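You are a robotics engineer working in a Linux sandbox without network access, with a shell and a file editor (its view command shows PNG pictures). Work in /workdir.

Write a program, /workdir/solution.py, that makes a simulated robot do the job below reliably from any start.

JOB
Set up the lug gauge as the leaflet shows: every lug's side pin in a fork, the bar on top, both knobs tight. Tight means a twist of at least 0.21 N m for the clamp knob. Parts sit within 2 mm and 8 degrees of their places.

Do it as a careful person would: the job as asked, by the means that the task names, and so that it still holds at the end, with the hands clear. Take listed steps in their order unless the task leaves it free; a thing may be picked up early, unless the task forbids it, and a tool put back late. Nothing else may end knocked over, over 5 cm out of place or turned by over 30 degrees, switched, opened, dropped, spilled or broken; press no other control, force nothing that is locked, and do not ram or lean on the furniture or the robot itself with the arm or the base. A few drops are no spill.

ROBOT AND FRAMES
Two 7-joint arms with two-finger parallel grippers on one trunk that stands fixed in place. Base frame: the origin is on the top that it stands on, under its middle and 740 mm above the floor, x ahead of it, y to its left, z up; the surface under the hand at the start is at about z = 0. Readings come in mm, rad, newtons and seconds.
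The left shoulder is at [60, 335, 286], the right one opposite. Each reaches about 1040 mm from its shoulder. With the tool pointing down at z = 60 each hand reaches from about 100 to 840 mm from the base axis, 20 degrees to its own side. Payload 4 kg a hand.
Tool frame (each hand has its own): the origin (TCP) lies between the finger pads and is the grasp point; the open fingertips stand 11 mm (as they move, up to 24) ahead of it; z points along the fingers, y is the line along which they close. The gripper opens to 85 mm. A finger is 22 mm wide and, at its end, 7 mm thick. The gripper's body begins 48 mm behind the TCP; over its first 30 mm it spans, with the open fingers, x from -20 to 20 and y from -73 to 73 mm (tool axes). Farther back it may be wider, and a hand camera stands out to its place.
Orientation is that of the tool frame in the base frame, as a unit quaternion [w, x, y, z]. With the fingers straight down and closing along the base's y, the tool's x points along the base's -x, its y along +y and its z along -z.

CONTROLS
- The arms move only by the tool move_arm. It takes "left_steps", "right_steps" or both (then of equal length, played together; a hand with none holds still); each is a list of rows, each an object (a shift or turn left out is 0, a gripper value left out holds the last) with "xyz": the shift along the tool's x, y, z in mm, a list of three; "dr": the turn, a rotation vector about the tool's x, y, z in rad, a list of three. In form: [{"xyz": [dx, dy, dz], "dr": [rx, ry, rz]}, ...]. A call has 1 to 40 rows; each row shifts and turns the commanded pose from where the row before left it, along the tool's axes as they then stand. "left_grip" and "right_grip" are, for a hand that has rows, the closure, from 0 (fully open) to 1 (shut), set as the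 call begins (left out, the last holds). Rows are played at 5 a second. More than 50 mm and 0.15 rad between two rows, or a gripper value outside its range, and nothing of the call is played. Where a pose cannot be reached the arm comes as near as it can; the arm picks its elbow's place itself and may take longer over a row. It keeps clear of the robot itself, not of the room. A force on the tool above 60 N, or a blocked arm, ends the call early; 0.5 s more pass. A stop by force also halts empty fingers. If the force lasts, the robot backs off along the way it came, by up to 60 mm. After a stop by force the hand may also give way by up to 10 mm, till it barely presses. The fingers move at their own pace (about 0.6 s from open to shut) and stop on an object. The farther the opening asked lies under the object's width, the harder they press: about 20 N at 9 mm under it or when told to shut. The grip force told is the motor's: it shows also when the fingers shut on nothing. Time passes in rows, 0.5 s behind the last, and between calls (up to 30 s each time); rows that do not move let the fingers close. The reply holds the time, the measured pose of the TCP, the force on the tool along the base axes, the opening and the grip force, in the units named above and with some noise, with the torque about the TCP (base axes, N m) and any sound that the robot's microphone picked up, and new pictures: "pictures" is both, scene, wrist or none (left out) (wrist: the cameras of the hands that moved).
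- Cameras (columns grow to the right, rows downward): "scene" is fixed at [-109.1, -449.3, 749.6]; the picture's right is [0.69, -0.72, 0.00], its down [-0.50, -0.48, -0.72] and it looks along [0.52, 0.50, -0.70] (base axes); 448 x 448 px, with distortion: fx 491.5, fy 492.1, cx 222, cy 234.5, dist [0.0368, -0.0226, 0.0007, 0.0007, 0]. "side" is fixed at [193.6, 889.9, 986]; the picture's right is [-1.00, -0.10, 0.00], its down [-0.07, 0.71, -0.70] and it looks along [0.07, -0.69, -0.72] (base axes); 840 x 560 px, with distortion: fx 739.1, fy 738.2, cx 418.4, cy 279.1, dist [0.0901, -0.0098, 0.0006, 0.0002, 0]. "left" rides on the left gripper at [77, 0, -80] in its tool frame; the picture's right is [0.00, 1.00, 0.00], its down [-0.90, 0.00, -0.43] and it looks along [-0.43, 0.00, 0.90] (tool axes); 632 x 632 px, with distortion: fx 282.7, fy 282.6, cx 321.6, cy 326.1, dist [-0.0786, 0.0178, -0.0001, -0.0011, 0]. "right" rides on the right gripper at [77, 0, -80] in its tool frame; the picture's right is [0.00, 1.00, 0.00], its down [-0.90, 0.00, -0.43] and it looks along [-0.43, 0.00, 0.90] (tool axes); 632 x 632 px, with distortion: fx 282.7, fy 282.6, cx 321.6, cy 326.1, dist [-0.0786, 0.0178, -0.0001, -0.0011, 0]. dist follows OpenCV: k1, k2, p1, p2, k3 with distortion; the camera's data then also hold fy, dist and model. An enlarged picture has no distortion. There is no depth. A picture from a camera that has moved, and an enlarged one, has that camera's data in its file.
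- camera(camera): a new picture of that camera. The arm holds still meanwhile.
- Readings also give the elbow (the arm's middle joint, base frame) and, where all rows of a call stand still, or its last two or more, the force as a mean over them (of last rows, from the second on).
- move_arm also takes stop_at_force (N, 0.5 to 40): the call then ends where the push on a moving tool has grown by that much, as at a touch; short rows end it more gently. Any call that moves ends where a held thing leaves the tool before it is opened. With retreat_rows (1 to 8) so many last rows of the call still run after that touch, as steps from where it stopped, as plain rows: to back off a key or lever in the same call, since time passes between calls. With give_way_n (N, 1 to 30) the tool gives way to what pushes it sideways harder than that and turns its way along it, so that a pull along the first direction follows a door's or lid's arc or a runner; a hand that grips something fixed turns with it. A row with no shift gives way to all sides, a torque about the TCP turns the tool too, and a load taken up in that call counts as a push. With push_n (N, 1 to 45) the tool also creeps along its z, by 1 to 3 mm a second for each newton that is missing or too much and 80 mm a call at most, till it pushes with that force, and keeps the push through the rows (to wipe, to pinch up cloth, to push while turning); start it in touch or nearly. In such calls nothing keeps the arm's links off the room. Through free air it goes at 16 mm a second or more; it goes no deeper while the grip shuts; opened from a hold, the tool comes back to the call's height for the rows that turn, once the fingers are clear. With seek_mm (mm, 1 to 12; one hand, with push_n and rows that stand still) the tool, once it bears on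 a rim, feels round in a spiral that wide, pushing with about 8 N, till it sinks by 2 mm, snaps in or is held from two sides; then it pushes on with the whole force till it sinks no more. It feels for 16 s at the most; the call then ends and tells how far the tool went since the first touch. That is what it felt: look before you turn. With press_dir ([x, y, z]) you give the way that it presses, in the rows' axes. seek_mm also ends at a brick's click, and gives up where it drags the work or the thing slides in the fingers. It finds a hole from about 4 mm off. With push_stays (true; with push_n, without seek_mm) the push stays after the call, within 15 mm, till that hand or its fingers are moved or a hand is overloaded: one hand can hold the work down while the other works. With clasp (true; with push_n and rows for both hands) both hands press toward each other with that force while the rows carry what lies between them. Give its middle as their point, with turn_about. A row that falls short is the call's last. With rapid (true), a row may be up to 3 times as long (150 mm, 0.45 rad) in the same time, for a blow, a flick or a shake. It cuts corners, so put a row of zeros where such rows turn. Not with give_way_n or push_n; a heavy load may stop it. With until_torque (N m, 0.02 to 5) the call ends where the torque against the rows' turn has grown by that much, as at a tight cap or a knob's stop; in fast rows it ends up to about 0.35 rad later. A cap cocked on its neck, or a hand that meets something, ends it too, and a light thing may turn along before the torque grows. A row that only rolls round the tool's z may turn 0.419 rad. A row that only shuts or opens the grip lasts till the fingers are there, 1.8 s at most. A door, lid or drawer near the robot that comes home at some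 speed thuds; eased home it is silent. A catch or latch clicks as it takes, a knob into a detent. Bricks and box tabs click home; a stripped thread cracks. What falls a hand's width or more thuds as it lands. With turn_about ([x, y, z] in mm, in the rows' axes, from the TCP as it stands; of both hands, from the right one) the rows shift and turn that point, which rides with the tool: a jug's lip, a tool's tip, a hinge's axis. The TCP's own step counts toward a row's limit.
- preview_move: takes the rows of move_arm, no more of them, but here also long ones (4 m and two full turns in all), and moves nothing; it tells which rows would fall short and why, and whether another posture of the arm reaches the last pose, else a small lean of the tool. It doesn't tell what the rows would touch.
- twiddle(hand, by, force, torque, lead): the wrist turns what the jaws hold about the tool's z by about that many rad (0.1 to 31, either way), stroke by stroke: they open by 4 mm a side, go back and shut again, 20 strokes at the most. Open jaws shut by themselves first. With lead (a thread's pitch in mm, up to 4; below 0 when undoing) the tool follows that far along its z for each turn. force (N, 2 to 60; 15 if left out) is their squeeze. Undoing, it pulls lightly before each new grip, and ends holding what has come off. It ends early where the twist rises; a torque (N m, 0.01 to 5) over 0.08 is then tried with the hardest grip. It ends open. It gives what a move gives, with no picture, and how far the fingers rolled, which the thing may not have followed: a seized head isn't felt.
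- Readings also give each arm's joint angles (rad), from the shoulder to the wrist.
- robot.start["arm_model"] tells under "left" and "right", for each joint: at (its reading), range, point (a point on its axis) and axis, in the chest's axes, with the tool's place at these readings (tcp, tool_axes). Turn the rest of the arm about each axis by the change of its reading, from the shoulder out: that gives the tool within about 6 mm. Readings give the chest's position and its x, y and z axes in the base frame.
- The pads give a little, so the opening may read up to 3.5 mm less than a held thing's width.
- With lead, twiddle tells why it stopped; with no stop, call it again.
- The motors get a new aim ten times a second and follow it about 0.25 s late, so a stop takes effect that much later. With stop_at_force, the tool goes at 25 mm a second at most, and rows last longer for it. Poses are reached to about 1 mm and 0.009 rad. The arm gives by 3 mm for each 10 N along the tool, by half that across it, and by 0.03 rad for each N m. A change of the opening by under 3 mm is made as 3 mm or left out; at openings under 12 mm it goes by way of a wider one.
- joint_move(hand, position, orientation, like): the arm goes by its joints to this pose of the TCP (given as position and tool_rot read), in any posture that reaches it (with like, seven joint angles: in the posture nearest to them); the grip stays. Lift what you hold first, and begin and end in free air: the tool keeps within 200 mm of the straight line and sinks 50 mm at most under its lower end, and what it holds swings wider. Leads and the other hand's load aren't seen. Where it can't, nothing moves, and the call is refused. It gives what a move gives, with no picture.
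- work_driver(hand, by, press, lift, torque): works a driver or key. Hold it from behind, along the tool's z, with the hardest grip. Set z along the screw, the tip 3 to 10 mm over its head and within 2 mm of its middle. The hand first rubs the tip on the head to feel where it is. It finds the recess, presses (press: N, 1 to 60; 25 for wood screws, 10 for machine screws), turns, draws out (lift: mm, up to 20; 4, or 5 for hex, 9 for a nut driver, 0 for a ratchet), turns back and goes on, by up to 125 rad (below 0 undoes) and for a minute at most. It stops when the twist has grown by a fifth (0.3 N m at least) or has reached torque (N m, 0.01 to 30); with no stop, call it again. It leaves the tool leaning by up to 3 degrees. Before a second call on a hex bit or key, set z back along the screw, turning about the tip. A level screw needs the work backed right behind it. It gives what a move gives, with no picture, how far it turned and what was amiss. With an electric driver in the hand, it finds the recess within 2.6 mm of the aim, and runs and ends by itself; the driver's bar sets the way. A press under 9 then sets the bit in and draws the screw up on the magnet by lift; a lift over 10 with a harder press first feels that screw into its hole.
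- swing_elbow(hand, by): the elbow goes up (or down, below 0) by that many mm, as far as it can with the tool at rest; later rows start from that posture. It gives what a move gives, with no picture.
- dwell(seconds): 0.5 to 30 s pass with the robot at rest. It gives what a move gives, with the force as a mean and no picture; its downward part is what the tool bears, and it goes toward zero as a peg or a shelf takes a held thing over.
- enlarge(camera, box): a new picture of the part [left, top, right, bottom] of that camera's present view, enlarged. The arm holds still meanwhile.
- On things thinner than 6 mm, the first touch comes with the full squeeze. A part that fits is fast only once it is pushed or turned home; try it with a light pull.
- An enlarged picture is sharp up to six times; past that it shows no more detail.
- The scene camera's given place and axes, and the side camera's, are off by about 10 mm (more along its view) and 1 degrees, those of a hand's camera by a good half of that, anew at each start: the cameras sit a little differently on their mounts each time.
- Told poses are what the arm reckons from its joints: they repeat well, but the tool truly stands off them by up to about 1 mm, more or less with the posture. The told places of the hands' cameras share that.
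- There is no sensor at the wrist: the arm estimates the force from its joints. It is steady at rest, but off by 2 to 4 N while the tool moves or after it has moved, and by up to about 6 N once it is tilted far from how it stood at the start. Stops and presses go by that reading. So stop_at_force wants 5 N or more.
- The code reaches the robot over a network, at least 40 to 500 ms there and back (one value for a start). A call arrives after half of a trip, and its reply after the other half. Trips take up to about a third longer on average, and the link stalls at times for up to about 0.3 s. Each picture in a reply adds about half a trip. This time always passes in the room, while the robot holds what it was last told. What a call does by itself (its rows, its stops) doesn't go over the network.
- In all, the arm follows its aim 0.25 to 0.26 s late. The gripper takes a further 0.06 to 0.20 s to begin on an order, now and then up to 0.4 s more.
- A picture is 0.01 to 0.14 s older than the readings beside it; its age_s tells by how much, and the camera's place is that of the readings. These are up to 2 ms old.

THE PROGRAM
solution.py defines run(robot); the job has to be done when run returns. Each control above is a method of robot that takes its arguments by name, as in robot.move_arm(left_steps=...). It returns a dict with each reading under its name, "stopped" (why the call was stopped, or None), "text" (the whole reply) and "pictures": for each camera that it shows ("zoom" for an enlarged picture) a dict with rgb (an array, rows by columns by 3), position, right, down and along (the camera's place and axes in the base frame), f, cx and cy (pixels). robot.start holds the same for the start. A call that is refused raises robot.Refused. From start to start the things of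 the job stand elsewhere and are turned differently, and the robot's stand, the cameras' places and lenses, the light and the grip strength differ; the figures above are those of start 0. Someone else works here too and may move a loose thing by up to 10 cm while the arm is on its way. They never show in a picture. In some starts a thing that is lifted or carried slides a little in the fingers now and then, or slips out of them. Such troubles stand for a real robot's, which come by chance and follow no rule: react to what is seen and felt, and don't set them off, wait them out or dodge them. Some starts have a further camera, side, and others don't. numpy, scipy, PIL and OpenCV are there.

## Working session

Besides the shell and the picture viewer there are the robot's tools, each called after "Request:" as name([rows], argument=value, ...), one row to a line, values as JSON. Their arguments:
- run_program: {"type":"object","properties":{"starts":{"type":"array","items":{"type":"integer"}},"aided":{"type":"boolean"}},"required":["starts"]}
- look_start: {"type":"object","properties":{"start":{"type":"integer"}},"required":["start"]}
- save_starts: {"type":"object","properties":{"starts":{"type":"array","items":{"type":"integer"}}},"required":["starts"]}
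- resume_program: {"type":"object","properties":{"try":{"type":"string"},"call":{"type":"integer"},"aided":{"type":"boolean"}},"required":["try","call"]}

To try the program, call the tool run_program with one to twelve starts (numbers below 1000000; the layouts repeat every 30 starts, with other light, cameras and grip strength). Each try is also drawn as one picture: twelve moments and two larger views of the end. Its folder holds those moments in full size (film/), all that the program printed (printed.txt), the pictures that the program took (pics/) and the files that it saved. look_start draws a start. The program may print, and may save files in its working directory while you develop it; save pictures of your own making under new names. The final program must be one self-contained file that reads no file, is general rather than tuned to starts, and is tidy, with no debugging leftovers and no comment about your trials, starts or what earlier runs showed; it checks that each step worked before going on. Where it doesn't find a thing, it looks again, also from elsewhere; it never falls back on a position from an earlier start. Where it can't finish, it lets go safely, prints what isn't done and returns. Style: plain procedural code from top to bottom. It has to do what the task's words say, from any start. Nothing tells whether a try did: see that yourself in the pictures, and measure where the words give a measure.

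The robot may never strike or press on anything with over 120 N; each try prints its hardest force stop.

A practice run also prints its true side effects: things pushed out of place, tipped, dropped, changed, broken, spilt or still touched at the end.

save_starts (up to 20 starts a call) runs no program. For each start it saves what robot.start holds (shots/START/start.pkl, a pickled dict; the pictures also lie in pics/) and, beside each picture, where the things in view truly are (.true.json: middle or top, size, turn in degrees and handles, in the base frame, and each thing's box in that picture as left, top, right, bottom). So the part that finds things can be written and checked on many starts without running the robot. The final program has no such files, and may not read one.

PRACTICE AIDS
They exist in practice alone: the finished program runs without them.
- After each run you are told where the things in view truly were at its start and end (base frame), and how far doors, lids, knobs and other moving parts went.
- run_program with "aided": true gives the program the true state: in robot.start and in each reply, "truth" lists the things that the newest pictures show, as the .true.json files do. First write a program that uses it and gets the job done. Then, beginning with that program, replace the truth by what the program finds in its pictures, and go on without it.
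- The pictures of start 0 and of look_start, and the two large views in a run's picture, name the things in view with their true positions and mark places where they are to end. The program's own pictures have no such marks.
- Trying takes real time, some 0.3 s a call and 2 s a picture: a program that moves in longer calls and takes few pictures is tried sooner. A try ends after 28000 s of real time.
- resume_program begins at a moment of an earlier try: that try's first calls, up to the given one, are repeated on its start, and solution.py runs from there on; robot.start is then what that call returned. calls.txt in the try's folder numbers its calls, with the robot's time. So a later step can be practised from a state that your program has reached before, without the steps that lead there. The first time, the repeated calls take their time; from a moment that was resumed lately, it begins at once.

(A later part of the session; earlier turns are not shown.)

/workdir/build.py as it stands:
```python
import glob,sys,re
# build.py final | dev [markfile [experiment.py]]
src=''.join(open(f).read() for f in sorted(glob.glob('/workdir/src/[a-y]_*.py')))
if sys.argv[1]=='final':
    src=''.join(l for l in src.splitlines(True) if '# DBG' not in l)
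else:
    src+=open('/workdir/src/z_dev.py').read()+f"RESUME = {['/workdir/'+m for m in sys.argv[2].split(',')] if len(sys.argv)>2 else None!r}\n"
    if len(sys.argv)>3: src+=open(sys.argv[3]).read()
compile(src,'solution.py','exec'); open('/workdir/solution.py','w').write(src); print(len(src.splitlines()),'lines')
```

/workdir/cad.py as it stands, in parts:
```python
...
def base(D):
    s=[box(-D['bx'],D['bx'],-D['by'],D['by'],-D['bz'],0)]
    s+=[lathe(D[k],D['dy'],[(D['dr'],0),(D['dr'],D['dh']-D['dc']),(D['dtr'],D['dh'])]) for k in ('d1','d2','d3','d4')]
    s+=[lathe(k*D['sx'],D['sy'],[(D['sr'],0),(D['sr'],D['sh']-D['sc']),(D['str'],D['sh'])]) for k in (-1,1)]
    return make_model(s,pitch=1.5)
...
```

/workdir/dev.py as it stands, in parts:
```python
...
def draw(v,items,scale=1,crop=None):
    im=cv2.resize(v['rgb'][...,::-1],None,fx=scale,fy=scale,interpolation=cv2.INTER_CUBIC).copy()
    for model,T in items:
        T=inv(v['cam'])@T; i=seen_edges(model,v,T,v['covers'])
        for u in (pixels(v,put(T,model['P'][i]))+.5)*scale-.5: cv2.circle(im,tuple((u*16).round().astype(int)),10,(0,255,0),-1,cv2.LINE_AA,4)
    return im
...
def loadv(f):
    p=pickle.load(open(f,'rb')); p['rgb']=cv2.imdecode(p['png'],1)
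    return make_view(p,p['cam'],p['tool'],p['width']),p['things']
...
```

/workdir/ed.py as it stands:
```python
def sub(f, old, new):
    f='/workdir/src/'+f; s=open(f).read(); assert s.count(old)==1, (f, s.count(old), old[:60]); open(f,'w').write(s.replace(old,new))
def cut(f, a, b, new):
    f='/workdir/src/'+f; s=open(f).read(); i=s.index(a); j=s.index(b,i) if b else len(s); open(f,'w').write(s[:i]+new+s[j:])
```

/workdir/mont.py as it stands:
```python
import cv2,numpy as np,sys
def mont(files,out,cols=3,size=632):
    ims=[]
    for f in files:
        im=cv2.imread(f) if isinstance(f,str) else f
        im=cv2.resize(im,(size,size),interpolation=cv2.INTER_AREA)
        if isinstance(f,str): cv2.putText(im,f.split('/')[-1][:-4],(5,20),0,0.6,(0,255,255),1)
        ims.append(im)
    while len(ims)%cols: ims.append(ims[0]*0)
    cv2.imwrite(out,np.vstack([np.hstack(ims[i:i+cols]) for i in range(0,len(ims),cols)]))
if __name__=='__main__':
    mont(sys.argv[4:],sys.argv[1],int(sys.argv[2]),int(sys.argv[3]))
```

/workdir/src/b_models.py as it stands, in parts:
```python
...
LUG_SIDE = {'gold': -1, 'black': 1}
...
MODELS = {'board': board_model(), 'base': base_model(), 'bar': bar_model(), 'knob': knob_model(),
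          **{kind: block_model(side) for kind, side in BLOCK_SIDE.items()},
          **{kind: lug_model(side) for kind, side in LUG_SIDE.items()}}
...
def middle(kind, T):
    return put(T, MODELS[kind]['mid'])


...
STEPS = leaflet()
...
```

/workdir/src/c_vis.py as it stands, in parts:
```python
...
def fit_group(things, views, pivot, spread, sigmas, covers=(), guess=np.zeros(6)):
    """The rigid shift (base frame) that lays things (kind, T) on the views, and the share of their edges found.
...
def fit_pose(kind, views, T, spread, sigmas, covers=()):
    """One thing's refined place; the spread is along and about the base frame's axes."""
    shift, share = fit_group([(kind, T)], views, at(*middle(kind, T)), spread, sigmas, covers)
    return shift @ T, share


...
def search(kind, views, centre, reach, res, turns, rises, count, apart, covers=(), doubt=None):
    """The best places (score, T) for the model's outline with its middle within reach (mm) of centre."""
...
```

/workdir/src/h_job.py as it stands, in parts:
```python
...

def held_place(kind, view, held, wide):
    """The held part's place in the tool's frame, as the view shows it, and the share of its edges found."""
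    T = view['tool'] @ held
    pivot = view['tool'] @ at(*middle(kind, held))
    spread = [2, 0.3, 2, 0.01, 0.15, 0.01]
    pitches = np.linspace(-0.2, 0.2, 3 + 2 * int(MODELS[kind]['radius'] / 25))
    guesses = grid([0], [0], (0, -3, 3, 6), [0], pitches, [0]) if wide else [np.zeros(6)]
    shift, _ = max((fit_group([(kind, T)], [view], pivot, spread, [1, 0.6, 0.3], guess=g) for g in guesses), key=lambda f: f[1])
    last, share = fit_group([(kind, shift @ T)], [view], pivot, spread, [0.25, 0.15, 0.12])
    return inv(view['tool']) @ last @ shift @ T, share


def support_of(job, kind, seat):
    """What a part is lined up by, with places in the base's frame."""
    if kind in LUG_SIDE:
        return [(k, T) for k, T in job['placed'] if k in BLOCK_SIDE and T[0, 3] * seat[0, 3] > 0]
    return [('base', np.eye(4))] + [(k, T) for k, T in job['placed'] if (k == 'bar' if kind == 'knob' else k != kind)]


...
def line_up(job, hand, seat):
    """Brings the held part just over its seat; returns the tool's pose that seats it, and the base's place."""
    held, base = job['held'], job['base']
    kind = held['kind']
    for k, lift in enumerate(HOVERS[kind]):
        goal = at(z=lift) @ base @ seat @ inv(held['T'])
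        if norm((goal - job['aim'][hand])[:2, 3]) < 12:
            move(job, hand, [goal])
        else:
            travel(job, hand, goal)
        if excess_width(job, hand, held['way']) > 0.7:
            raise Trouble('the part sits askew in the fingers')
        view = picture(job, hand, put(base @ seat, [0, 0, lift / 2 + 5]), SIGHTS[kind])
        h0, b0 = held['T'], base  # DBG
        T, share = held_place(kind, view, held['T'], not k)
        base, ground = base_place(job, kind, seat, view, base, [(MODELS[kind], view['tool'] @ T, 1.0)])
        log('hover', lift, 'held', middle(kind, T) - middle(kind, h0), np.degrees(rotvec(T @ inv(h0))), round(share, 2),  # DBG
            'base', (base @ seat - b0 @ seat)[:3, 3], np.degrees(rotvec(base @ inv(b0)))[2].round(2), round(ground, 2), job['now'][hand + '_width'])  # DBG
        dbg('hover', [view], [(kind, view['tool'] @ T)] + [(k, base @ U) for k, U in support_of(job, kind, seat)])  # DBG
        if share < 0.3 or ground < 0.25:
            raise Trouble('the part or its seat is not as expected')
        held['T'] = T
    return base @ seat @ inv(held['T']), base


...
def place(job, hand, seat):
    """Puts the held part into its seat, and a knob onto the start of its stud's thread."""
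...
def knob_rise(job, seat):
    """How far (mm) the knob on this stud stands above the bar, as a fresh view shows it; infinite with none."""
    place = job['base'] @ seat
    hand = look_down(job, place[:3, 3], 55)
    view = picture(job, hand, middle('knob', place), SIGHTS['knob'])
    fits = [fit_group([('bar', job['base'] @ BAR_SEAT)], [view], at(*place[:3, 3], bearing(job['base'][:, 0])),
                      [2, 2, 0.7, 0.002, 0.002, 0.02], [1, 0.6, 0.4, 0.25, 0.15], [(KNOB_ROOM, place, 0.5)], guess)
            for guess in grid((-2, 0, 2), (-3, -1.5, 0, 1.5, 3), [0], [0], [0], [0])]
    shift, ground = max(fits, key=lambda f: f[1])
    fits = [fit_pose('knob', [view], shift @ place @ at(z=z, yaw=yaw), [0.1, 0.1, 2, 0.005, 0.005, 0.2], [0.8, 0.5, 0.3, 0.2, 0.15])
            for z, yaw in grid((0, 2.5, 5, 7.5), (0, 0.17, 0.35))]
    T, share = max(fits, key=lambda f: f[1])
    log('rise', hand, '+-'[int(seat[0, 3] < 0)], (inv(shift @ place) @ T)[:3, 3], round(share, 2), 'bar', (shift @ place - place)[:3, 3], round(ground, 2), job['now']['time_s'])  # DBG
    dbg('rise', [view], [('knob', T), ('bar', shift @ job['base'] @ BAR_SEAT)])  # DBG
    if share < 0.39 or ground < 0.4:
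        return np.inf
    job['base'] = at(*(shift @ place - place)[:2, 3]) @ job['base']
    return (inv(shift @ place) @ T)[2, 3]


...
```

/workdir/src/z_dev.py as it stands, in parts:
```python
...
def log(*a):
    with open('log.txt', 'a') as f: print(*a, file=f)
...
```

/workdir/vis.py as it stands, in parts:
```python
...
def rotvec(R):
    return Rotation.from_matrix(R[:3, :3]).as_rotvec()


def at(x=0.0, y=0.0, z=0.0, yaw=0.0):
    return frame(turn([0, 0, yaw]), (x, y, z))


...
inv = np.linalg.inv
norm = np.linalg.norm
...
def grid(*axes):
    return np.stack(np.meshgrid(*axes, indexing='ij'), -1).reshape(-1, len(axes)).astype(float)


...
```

```bash
cd /workdir && python - <<'EOF'
import glob,re,collections
import numpy as np
R=[];S=collections.defaultdict(list);H=collections.defaultdict(list);C=collections.defaultdict(list);B=[]
for f in glob.glob('runs/02[46]_*/log.txt')+glob.glob('runs/03[2-9]_*/log.txt'):
    if '026_start37' in f or '024_start44' in f: continue
    kind=None;n=f[5:-8]
    for l in open(f):
        if l.startswith('====='): kind=l.split()[1]
        if l.startswith('mark clamp'): kind='barend'
        m=re.match(r'rise .*?\] ([\d.]+) bar .*\] ([\d.]+)',l)
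        if m: R.append((float(m[1]),float(m[2]),n))
        if l.startswith('seated'): S[kind].append((float(l.split()[-1]),n))
        if l.startswith('close'): C[kind].append((float(l.split()[-1]),n))
        m=re.match(r'hover .*\] ([\d.]+) base .*\] \S+ ([\d.]+)',l)
        if m: H[kind].append((float(m[1]),float(m[2]),n))
        m=re.match(r'(base|board) \[.*\] \[(.*)\]',l)
        if m: B.append((max(map(float,m[2].split(','))),m[1],n))
print('rise',sorted(R)[:8]); print('ground',sorted(R,key=lambda r:r[1])[:4])
for k in S: print('seated',k,sorted(S[k])[:5])
for k in C: print('close',k,sorted(C[k])[:8])
for k in H: print('hover',k,sorted(H[k])[:2],sorted(H[k],key=lambda r:r[1])[:2])
print(sorted(B)[:8])
EOF
```

```text
rise [(0.43, 0.75, '032_start80'), (0.44, 0.79, '026_start49'), (0.45, 0.71, '032_start80'), (0.45, 0.72, '032_start80'), (0.45, 0.79, '026_start49'), (0.46, 0.72, '032_start66'), (0.47, 0.73, '026_start55'), (0.47, 0.73, '032_start80')]
ground [(0.64, 0.64, '024_start40'), (0.54, 0.66, '026_start74'), (0.59, 0.66, '026_start74'), (0.62, 0.66, '032_start64')]
seated red [(0.54, '026_start55'), (0.58, '026_start49'), (0.6, '024_start38'), (0.6, '026_start74'), (0.62, '024_start39')]
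seated white [(0.13, '032_start72'), (0.14, '032_start72'), (0.59, '026_start59'), (0.6, '026_start55'), (0.6, '026_start57')]
seated gold [(0.54, '024_start38'), (0.55, '026_start54'), (0.55, '032_start80'), (0.56, '032_start67'), (0.57, '026_start58')]
seated black [(0.22, '032_start68'), (0.27, '032_start68'), (0.56, '026_start74'), (0.56, '032_start80'), (0.56, '032_start81')]
seated bar [(0.21, '026_start74'), (0.54, '026_start74'), (0.55, '026_start55'), (0.56, '024_start45'), (0.56, '026_start52')]
seated barend [(0.55, '026_start49'), (0.55, '026_start74'), (0.56, '024_start45'), (0.56, '026_start54'), (0.56, '026_start55')]
close red [(0.49, '026_start74'), (0.52, '026_start55'), (0.55, '024_start48'), (0.55, '026_start59'), (0.55, '032_start66'), (0.55, '032_start72'), (0.55, '032_start80'), (0.57, '026_start57')]
close white [(0.07, '032_start72'), (0.07, '032_start72'), (0.49, '024_start40'), (0.49, '032_start60'), (0.49, '032_start72'), (0.51, '024_start38'), (0.53, '026_start58'), (0.54, '032_start72')]
close gold [(0.44, '026_start55'), (0.49, '026_start49'), (0.49, '026_start52'), (0.49, '026_start52'), (0.49, '026_start52'), (0.49, '026_start57'), (0.51, '026_start55'), (0.52, '026_start56')]
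close black [(0.32, '032_start68'), (0.44, '026_start55'), (0.48, '024_start47'), (0.48, '032_start81'), (0.49, '024_start47'), (0.49, '032_start63'), (0.5, '026_start59'), (0.5, '026_start74')]
close bar [(0.54, '026_start74'), (0.57, '024_start45'), (0.59, '026_start74'), (0.62, '026_start55'), (0.66, '026_start54'), (0.67, '032_start81'), (0.68, '024_start33'), (0.7, '032_start63')]
close knob [(0.52, '026_start58'), (0.52, '032_start65'), (0.53, '026_start52'), (0.54, '026_start56'), (0.55, '024_start38'), (0.55, '024_start47'), (0.56, '024_start43'), (0.57, '024_start33')]
hover red [(0.54, 0.61, '026_start74'), (0.54, 0.76, '026_start55')] [(0.58, 0.6, '026_start74'), (0.54, 0.61, '026_start74')]
hover white [(0.53, 0.54, '026_start55'), (0.56, 0.55, '026_start55')] [(0.64, 0.45, '024_start46'), (0.57, 0.46, '026_start74')]
hover gold [(0.39, 0.59, '026_start74'), (0.41, 0.61, '026_start74')] [(0.57, 0.54, '026_start59'), (0.62, 0.54, '024_start43')]
hover black [(0.33, 0.72, '032_start80'), (0.38, 0.64, '024_start41')] [(0.73, 0.48, '032_start80'), (0.71, 0.51, '026_start57')]
hover bar [(0.57, 0.65, '024_start45'), (0.58, 0.62, '026_start54')] [(0.6, 0.56, '026_start74'), (0.6, 0.58, '026_start74')]
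hover knob [(0.56, 0.44, '024_start45'), (0.58, 0.42, '024_start45')] [(0.71, 0.28, '032_start81'), (0.72, 0.29, '024_start41')]
[(0.37, 'base', '026_start49'), (0.37, 'board', '026_start49'), (0.38, 'board', '032_start60'), (0.39, 'base', '026_start42'), (0.39, 'base', '032_start81'), (0.41, 'base', '026_start49'), (0.42, 'base', '024_start33'), (0.42, 'base', '024_start36')]
```

```bash
cd /workdir && cat > /tmp/t.py <<'EOF'
exec(open('/workdir/dev.py').read())
import re
def nth(run,prefix,tag,pat):
    L=[l for l in open(f'runs/{run}/log.txt') if l.startswith(prefix)]
    F=sorted(glob.glob(f'runs/{run}/d*_{tag}_*.jpg'))
    return [f for l,f in zip(L,F) if re.search(pat,l)][0]
fs=[nth('032_start80','rise','rise',r'\] 0.43 bar'),nth('026_start49','rise','rise',r'\] 0.44 bar'),nth('032_start80','hover','hover',r'\] 0.33 base'),nth('032_start81','hover','hover',r' 0.28 \S+$')]
os.system('python mont.py /tmp/m.png 2 600 '+' '.join(fs))
def f(fn):
    v,th=loadv(fn); base=th[1][1]; held=th[0][1]
    seat=min((s for k,s in STEPS if k=='knob'),key=lambda s:norm((base@s-held)[:3,3])); place=base@seat
    if (held-place)[2,3]<30: return None
    return round(max(fit_pose('knob',[v],place@at(z=z,yaw=yaw),[0.1,0.1,2,0.005,0.005,0.2],[0.8,0.5,0.3,0.2,0.15],[(MODELS['knob'],held,1.0)])[1] for z,yaw in grid((0,2.5,5,7.5),(0,0.17,0.35))),2)
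with Pool(2) as p: print(sorted(x for x in p.map(f,glob.glob('runs/032_*/d*hover_knob.pkl')) if x is not None))
EOF
python /tmp/t.py
```

```text
[0.11, 0.11, 0.11, 0.12, 0.12, 0.12, 0.13, 0.13, 0.13, 0.13, 0.14, 0.14, 0.14, 0.14, 0.15, 0.15, 0.15, 0.15, 0.15, 0.15, 0.16, 0.16, 0.17, 0.17]
```

View /tmp/m.png

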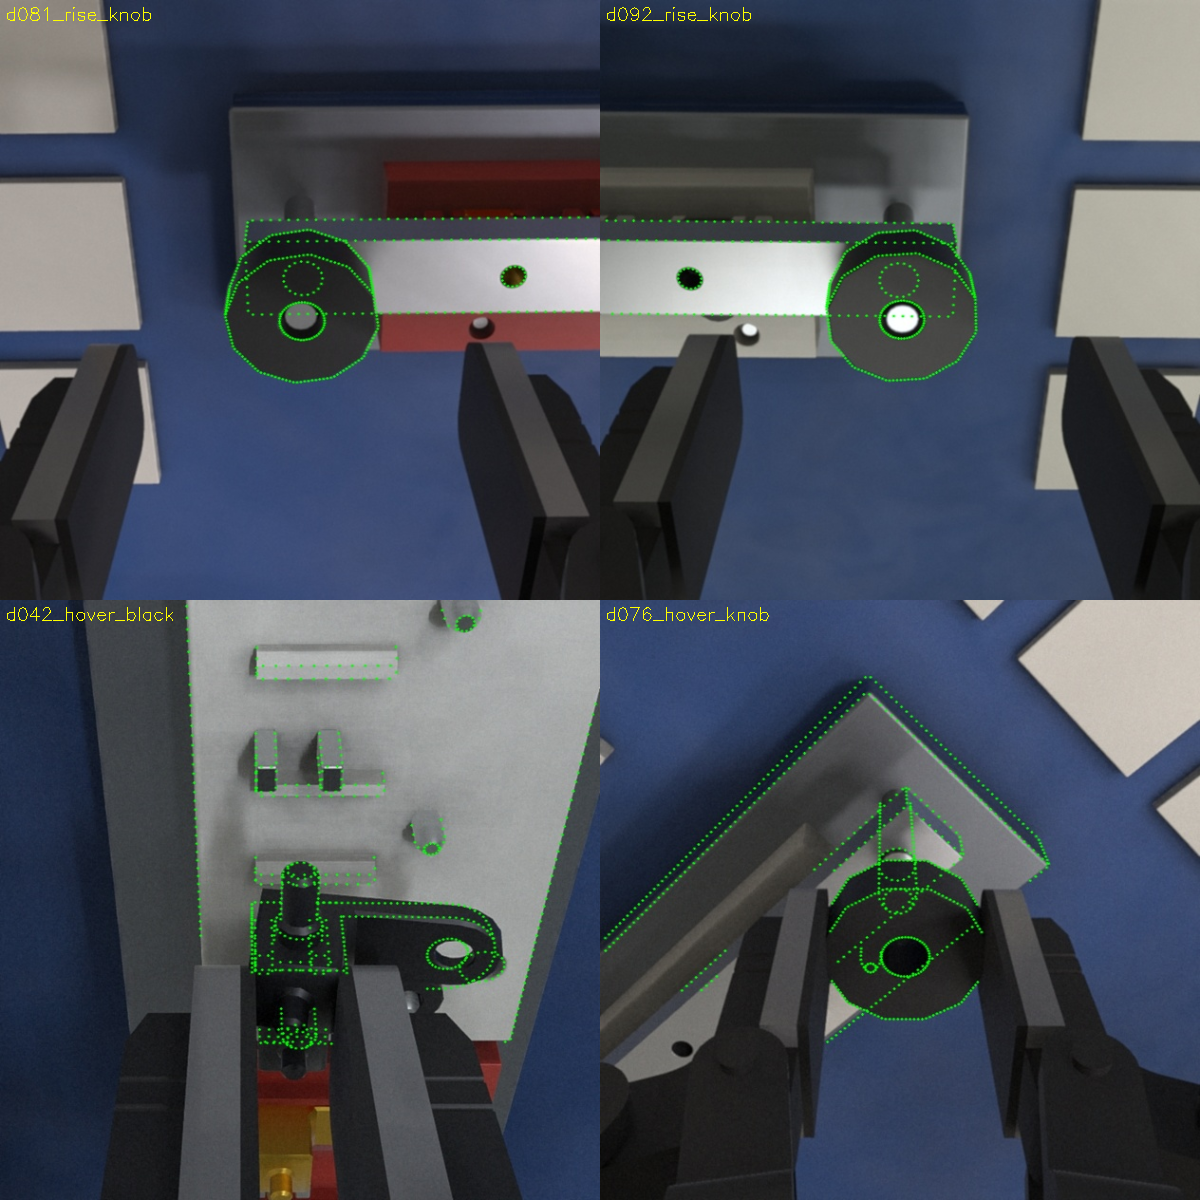

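```bash
cd /workdir && grep -B16 -A12 "\] 0.33 base" runs/032_start80/log.txt | cut -c1-190; cat > /tmp/t.py <<'EOF'
exec(open('/workdir/dev.py').read())
for fn in ('d041','d042','d043'):
  for f in glob.glob(f'runs/032_start80/{fn}_hover_black.pkl'):
    v,th=loadv(f); held=inv(v['tool'])@th[0][1]
    T=th[0][1]; pivot=v['tool']@at(*middle('black',held))
    print(f,held[:3,3],np.degrees(rotvec(held)))
    U,q=held_place('black',v,held,True); print(' wide',middle('black',U)-middle('black',held),np.degrees(rotvec(U@inv(held))),q)
    fits=[fit_group([('black',T)],[v],pivot,[3,0.3,3,0.01,0.3,0.01],[1,.6,.3,.25,.15,.12],guess=g) for g in grid((-3,0,3),[0],(-4,0,4),[0],(-.5,-.25,0,.25,.5),[0])]
    s,q=max(fits,key=lambda f:f[1]); U=inv(v['tool'])@s@T; print(' wider',middle('black',U)-middle('black',held),np.degrees(rotvec(U@inv(held))),q)
EOF
python /tmp/t.py
```

```text
pregrasp [-0.44 -0.13 -0.06] [ 0.05 -0.06  0.1 ] 0.72
  press [0.29 0.07 0.25] [-1. -2. -2.] [0.4, -0.4, 2.5]
grip 10.0 40.3 [0.7, -0.7, 2.9]
hover 20 held [-0.75  0.09  0.65] [-0.09 -0.12  0.05] 0.73 base [-0.43  0.66 -0.25] 0.33 0.63 10.0
hover 8 held [-0.08 -0.01  0.15] [0.02 0.02 0.12] 0.71 base [-0.03  0.18 -0.14] 0.07 0.59 10.0
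  settle [-0.42 -0.41 -0.01] [-2. -3.  2.]
  press [-0.73 -0.12 -0.41] [-2. -3.  2.] [0.7, -1.4, 4.0]
lack 0.43
seated [ 0.33  0.52 -0.5 ] [ 0.72 -0.02  0.05] 0.56
mark step 156 d 38
===== black 321.5
close black right [ 358.6 -274.    13.     5.2   27.5] 0.6
plan right 13.0 pitch -15 tcp [ 4.95 -1.7  32.56] open 17 twist 0.95 -2.02 span 253.0
pregrasp [-0.78  0.23 -0.18] [ 0.38  0.38 -0.04] 0.67
  press [-0.03  0.39  0.35] [-1.  2.  0.] [2.2, -0.7, 2.8]
grip 10.4 39.3 [1.9, -0.8, 4.1]
hover 20 held [-0.2   0.23 -1.69] [-0.45 -5.97  0.28] 0.33 base [0.2  0.36 0.23] 0.43 0.72 10.4
hover 8 held [ 1.04  0.02 -1.86] [-1.05  0.37 -0.24] 0.39 base [-0.09  0.02 -0.18] 0.06 0.66 10.4
  settle [ 0.18 -0.16  0.28] [-0.  2.  3.]
STOP stopped in row 2 (right hand): the force on the tool changed by as much as was asked; the commanded pose now lies on the row's line, as far along as the tool got 363.7
  press [-0.39 -0.1  -4.49] [-0.  2.  3.] [1.7, -1.3, 0.8]
lack 4.5
STOP stopped in row 2 (right hand): the force on the tool changed by as much as was asked; the commanded pose now lies on the row's line, as far along as the tool got 365.2
  press [-0.39 -0.2  -4.49] [-0.  2.  3.] [2.0, -1.7, 0.7]
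lack 4.51
  feel [ 0.15  0.75 -2.98] [ 9. 13.  9.] [0.9, -0.9, 0.4] stopped in row 3 (right hand): it sank and bears again, or is held from two sides; the commanded pose is now the measured one ['time
lack 2.9
seated [ 0.38 -0.51  0.04] [0.01 0.23 0.03] 0.64
mark step 179 d 44
runs/032_start80/d042_hover_black.pkl [ 8.96  0.3  29.25] [-122.67 -123.11   10.2 ]
 wide [ 1.13 -0.04 -1.98] [-1.04  0.22 -0.19] 0.3706106440349964
 wider [ 1.18 -0.08 -2.05] [-0.68 -0.12 -0.14] 0.3592872036408113
runs/032_start80/d043_hover_black.pkl [10.02  0.49 27.57] [-123.28 -123.02   11.73]
 wide [-0.12  0.01  0.18] [-0.53  0.14 -0.16] 0.4004149245705846
 wider [-0.11  0.01  0.17] [-0.4  -0.02 -0.21] 0.3990800527174402
```

```bash
cd /workdir && cat > /tmp/t.py <<'EOF'
exec(open('/workdir/dev.py').read())
import re
ims=[]
cases=[]
for run in sorted(glob.glob('runs/02[46]_*')+glob.glob('runs/032_*')):
    L=[l for l in open(f'{run}/log.txt') if l.startswith('hover')]; F=sorted(glob.glob(f'{run}/d*_hover_*.pkl'))
    for l,f in zip(L,F):
        m=re.match(r'hover .*\] ([\d.]+) base .*\] \S+ ([\d.]+) (\S+)',l)
        if float(m[1])<0.5: cases.append((f,float(m[1]),m[3]))
def g(c):
    f=c[0]; v,th=loadv(f); kind,T=th[0]; held=inv(v['tool'])@T
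    pivot=v['tool']@at(*middle(kind,held))
    fits=[fit_group([(kind,T)],[v],pivot,[3,1,3,0.1,0.3,0.1],[1,.6,.3,.25,.15,.12],guess=g) for g in grid((-2,2),[0],(-4,0,4),[-.1,0,.1],(-.25,0,.25),[0])]
    s,q=max(fits,key=lambda f:f[1]); U=inv(v['tool'])@s@T
    return f'{c} {middle(kind,U)-middle(kind,held)} {np.degrees(rotvec(U@inv(held)))} {q:.2f}', np.vstack([draw(v,[(MODELS[kind],X)])[200:560,140:540] for X in (T,s@T)])
with Pool(2) as p: r=p.map(g,cases)
for t,_ in r: print(t)
cv2.imwrite('/tmp/m.png',np.hstack([r[i][1] for i in np.argsort([c[1] for c in cases])[:4]]))
EOF
python /tmp/t.py
```

```text
('runs/024_start40/d037_hover_gold.pkl', 0.45, '10.4') [ 0.01  0.16 -1.14] [ 7.54 -1.27  0.67] 0.65
('runs/024_start40/d038_hover_gold.pkl', 0.46, '10.4') [ 0.4   0.14 -1.54] [7.42 0.23 0.86] 0.65
('runs/024_start41/d045_hover_black.pkl', 0.4, '10.0') [-0.82  0.12  0.08] [ 6.06 -0.47 -0.38] 0.74
('runs/024_start41/d046_hover_black.pkl', 0.38, '10.0') [-0.48  0.11 -0.51] [ 6.07  0.33 -0.59] 0.72
('runs/026_start37/d018_hover_gold.pkl', 0.48, '10.5') [-0.34  0.27  0.5 ] [ 2.3  -0.38  1.72] 0.58
('runs/026_start37/d019_hover_gold.pkl', 0.48, '10.1') [-0.32  0.04  0.91] [ 3.56 -0.35 -0.08] 0.71
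('runs/026_start52/d066_hover_black.pkl', 0.42, '10.1') [ 0.09 -0.03 -0.46] [-5.44  1.9  -1.42] 0.66
('runs/026_start52/d067_hover_black.pkl', 0.46, '10.1') [-1.34 -0.22  1.99] [-4.09  1.36 -1.72] 0.65
('runs/026_start74/d030_hover_gold.pkl', 0.39, '10.5') [0.74 0.05 0.  ] [ 6.22  0.9  -0.28] 0.61
('runs/026_start74/d031_hover_gold.pkl', 0.41, '10.5') [ 1.04  0.08 -0.5 ] [ 5.9   0.83 -0.21] 0.57
('runs/026_start74/d041_hover_black.pkl', 0.44, '9.9') [-0.68 -0.34  0.85] [-6.35  5.55 -0.59] 0.68
('runs/026_start74/d042_hover_black.pkl', 0.45, '9.9') [-0.67 -0.35  0.84] [-5.85  5.04 -0.71] 0.65
('runs/032_start80/d042_hover_black.pkl', 0.33, '10.4') [-0.59  0.02  0.97] [-7.7   5.78  0.22] 0.64
('runs/032_start80/d043_hover_black.pkl', 0.39, '10.4') [-1.53 -0.04  2.68] [-6.51  5.49  0.51] 0.64
```

View /tmp/m.png

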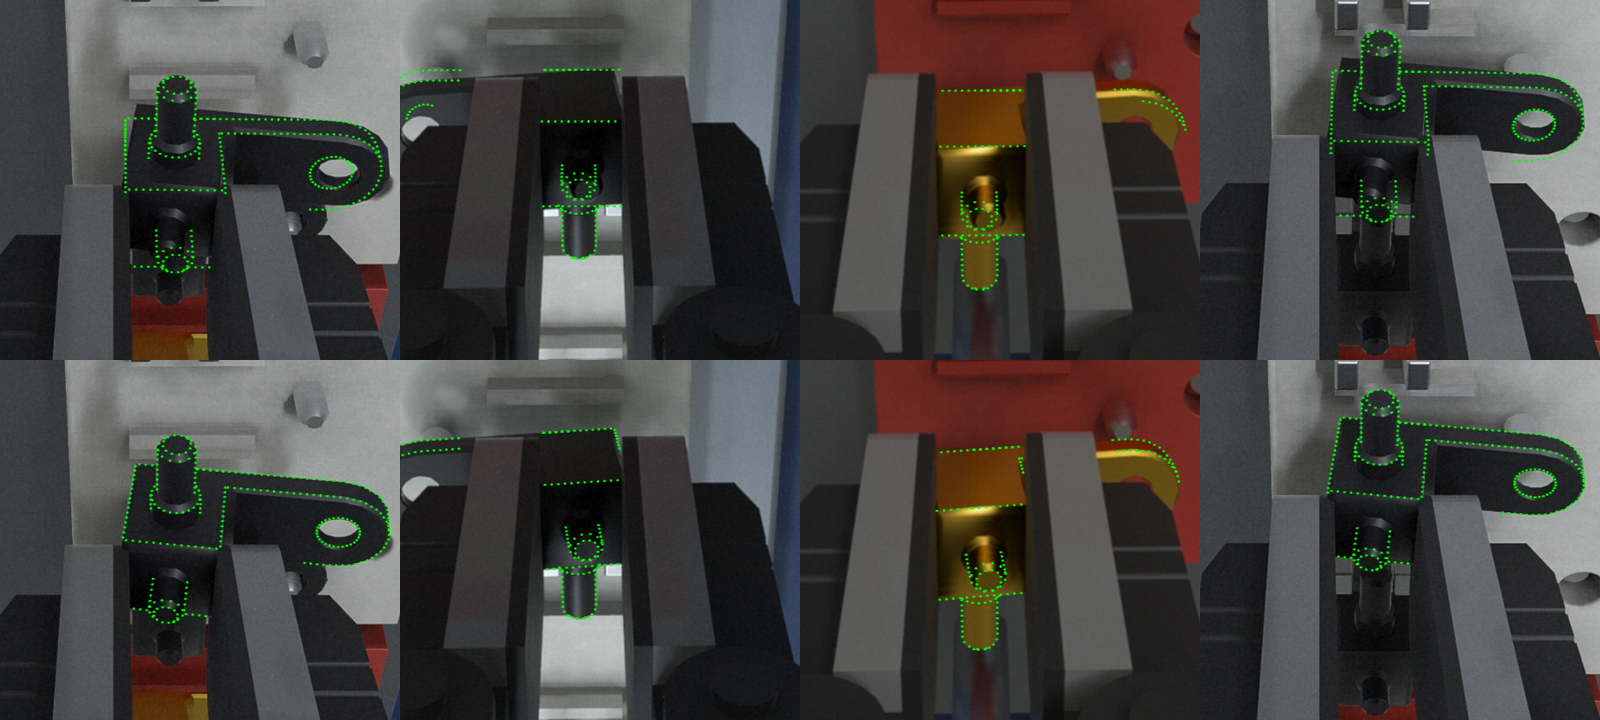

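```bash
cd /workdir && python - <<'EOF'
from ed import *
cut('h_job.py','def held_place','def support_of','''def held_place(kind, view, held, wide):
    """The held part's place in the tool's frame, as the view shows it, and the share of its edges found."""
    T, pivot = view['tool'] @ held, view['tool'] @ at(*middle(kind, held))

    def refit(spread, guesses):
        shift, _ = max((fit_group([(kind, T)], [view], pivot, spread, [1, 0.6, 0.3], guess=g) for g in guesses), key=lambda f: f[1])
        last, share = fit_group([(kind, shift @ T)], [view], pivot, spread, [0.25, 0.15, 0.12])
        return inv(view['tool']) @ last @ shift @ T, share
    pitches = np.linspace(-0.2, 0.2, 3 + 2 * int(MODELS[kind]['radius'] / 25))
    square = refit([2, 0.3, 2, 0.01, 0.15, 0.01], grid([0], [0], (0, -3, 3, 6), [0], pitches, [0]) if wide else [np.zeros(6)])
    if kind not in LUG_SIDE or square[1] > 0.55:
        return square
    # The pads give, so a lug that was taken aslant may stay so.
    aslant = refit([3, 1, 3, 0.1, 0.3, 0.1], grid((-2, 2), [0], (-4, 0, 4), (-0.1, 0, 0.1), (-0.25, 0, 0.25), [0]))
    return aslant if aslant[1] > square[1] + 0.08 else square


''')
sub('h_job.py','if share < 0.39 or ground < 0.4:','if share < 0.3 or ground < 0.4:')
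sub('h_job.py','if share < 0.3 or ground < 0.25:','if share < 0.3 or ground < 0.2:')
EOF
python build.py dev
```

```text
1585 lines
```

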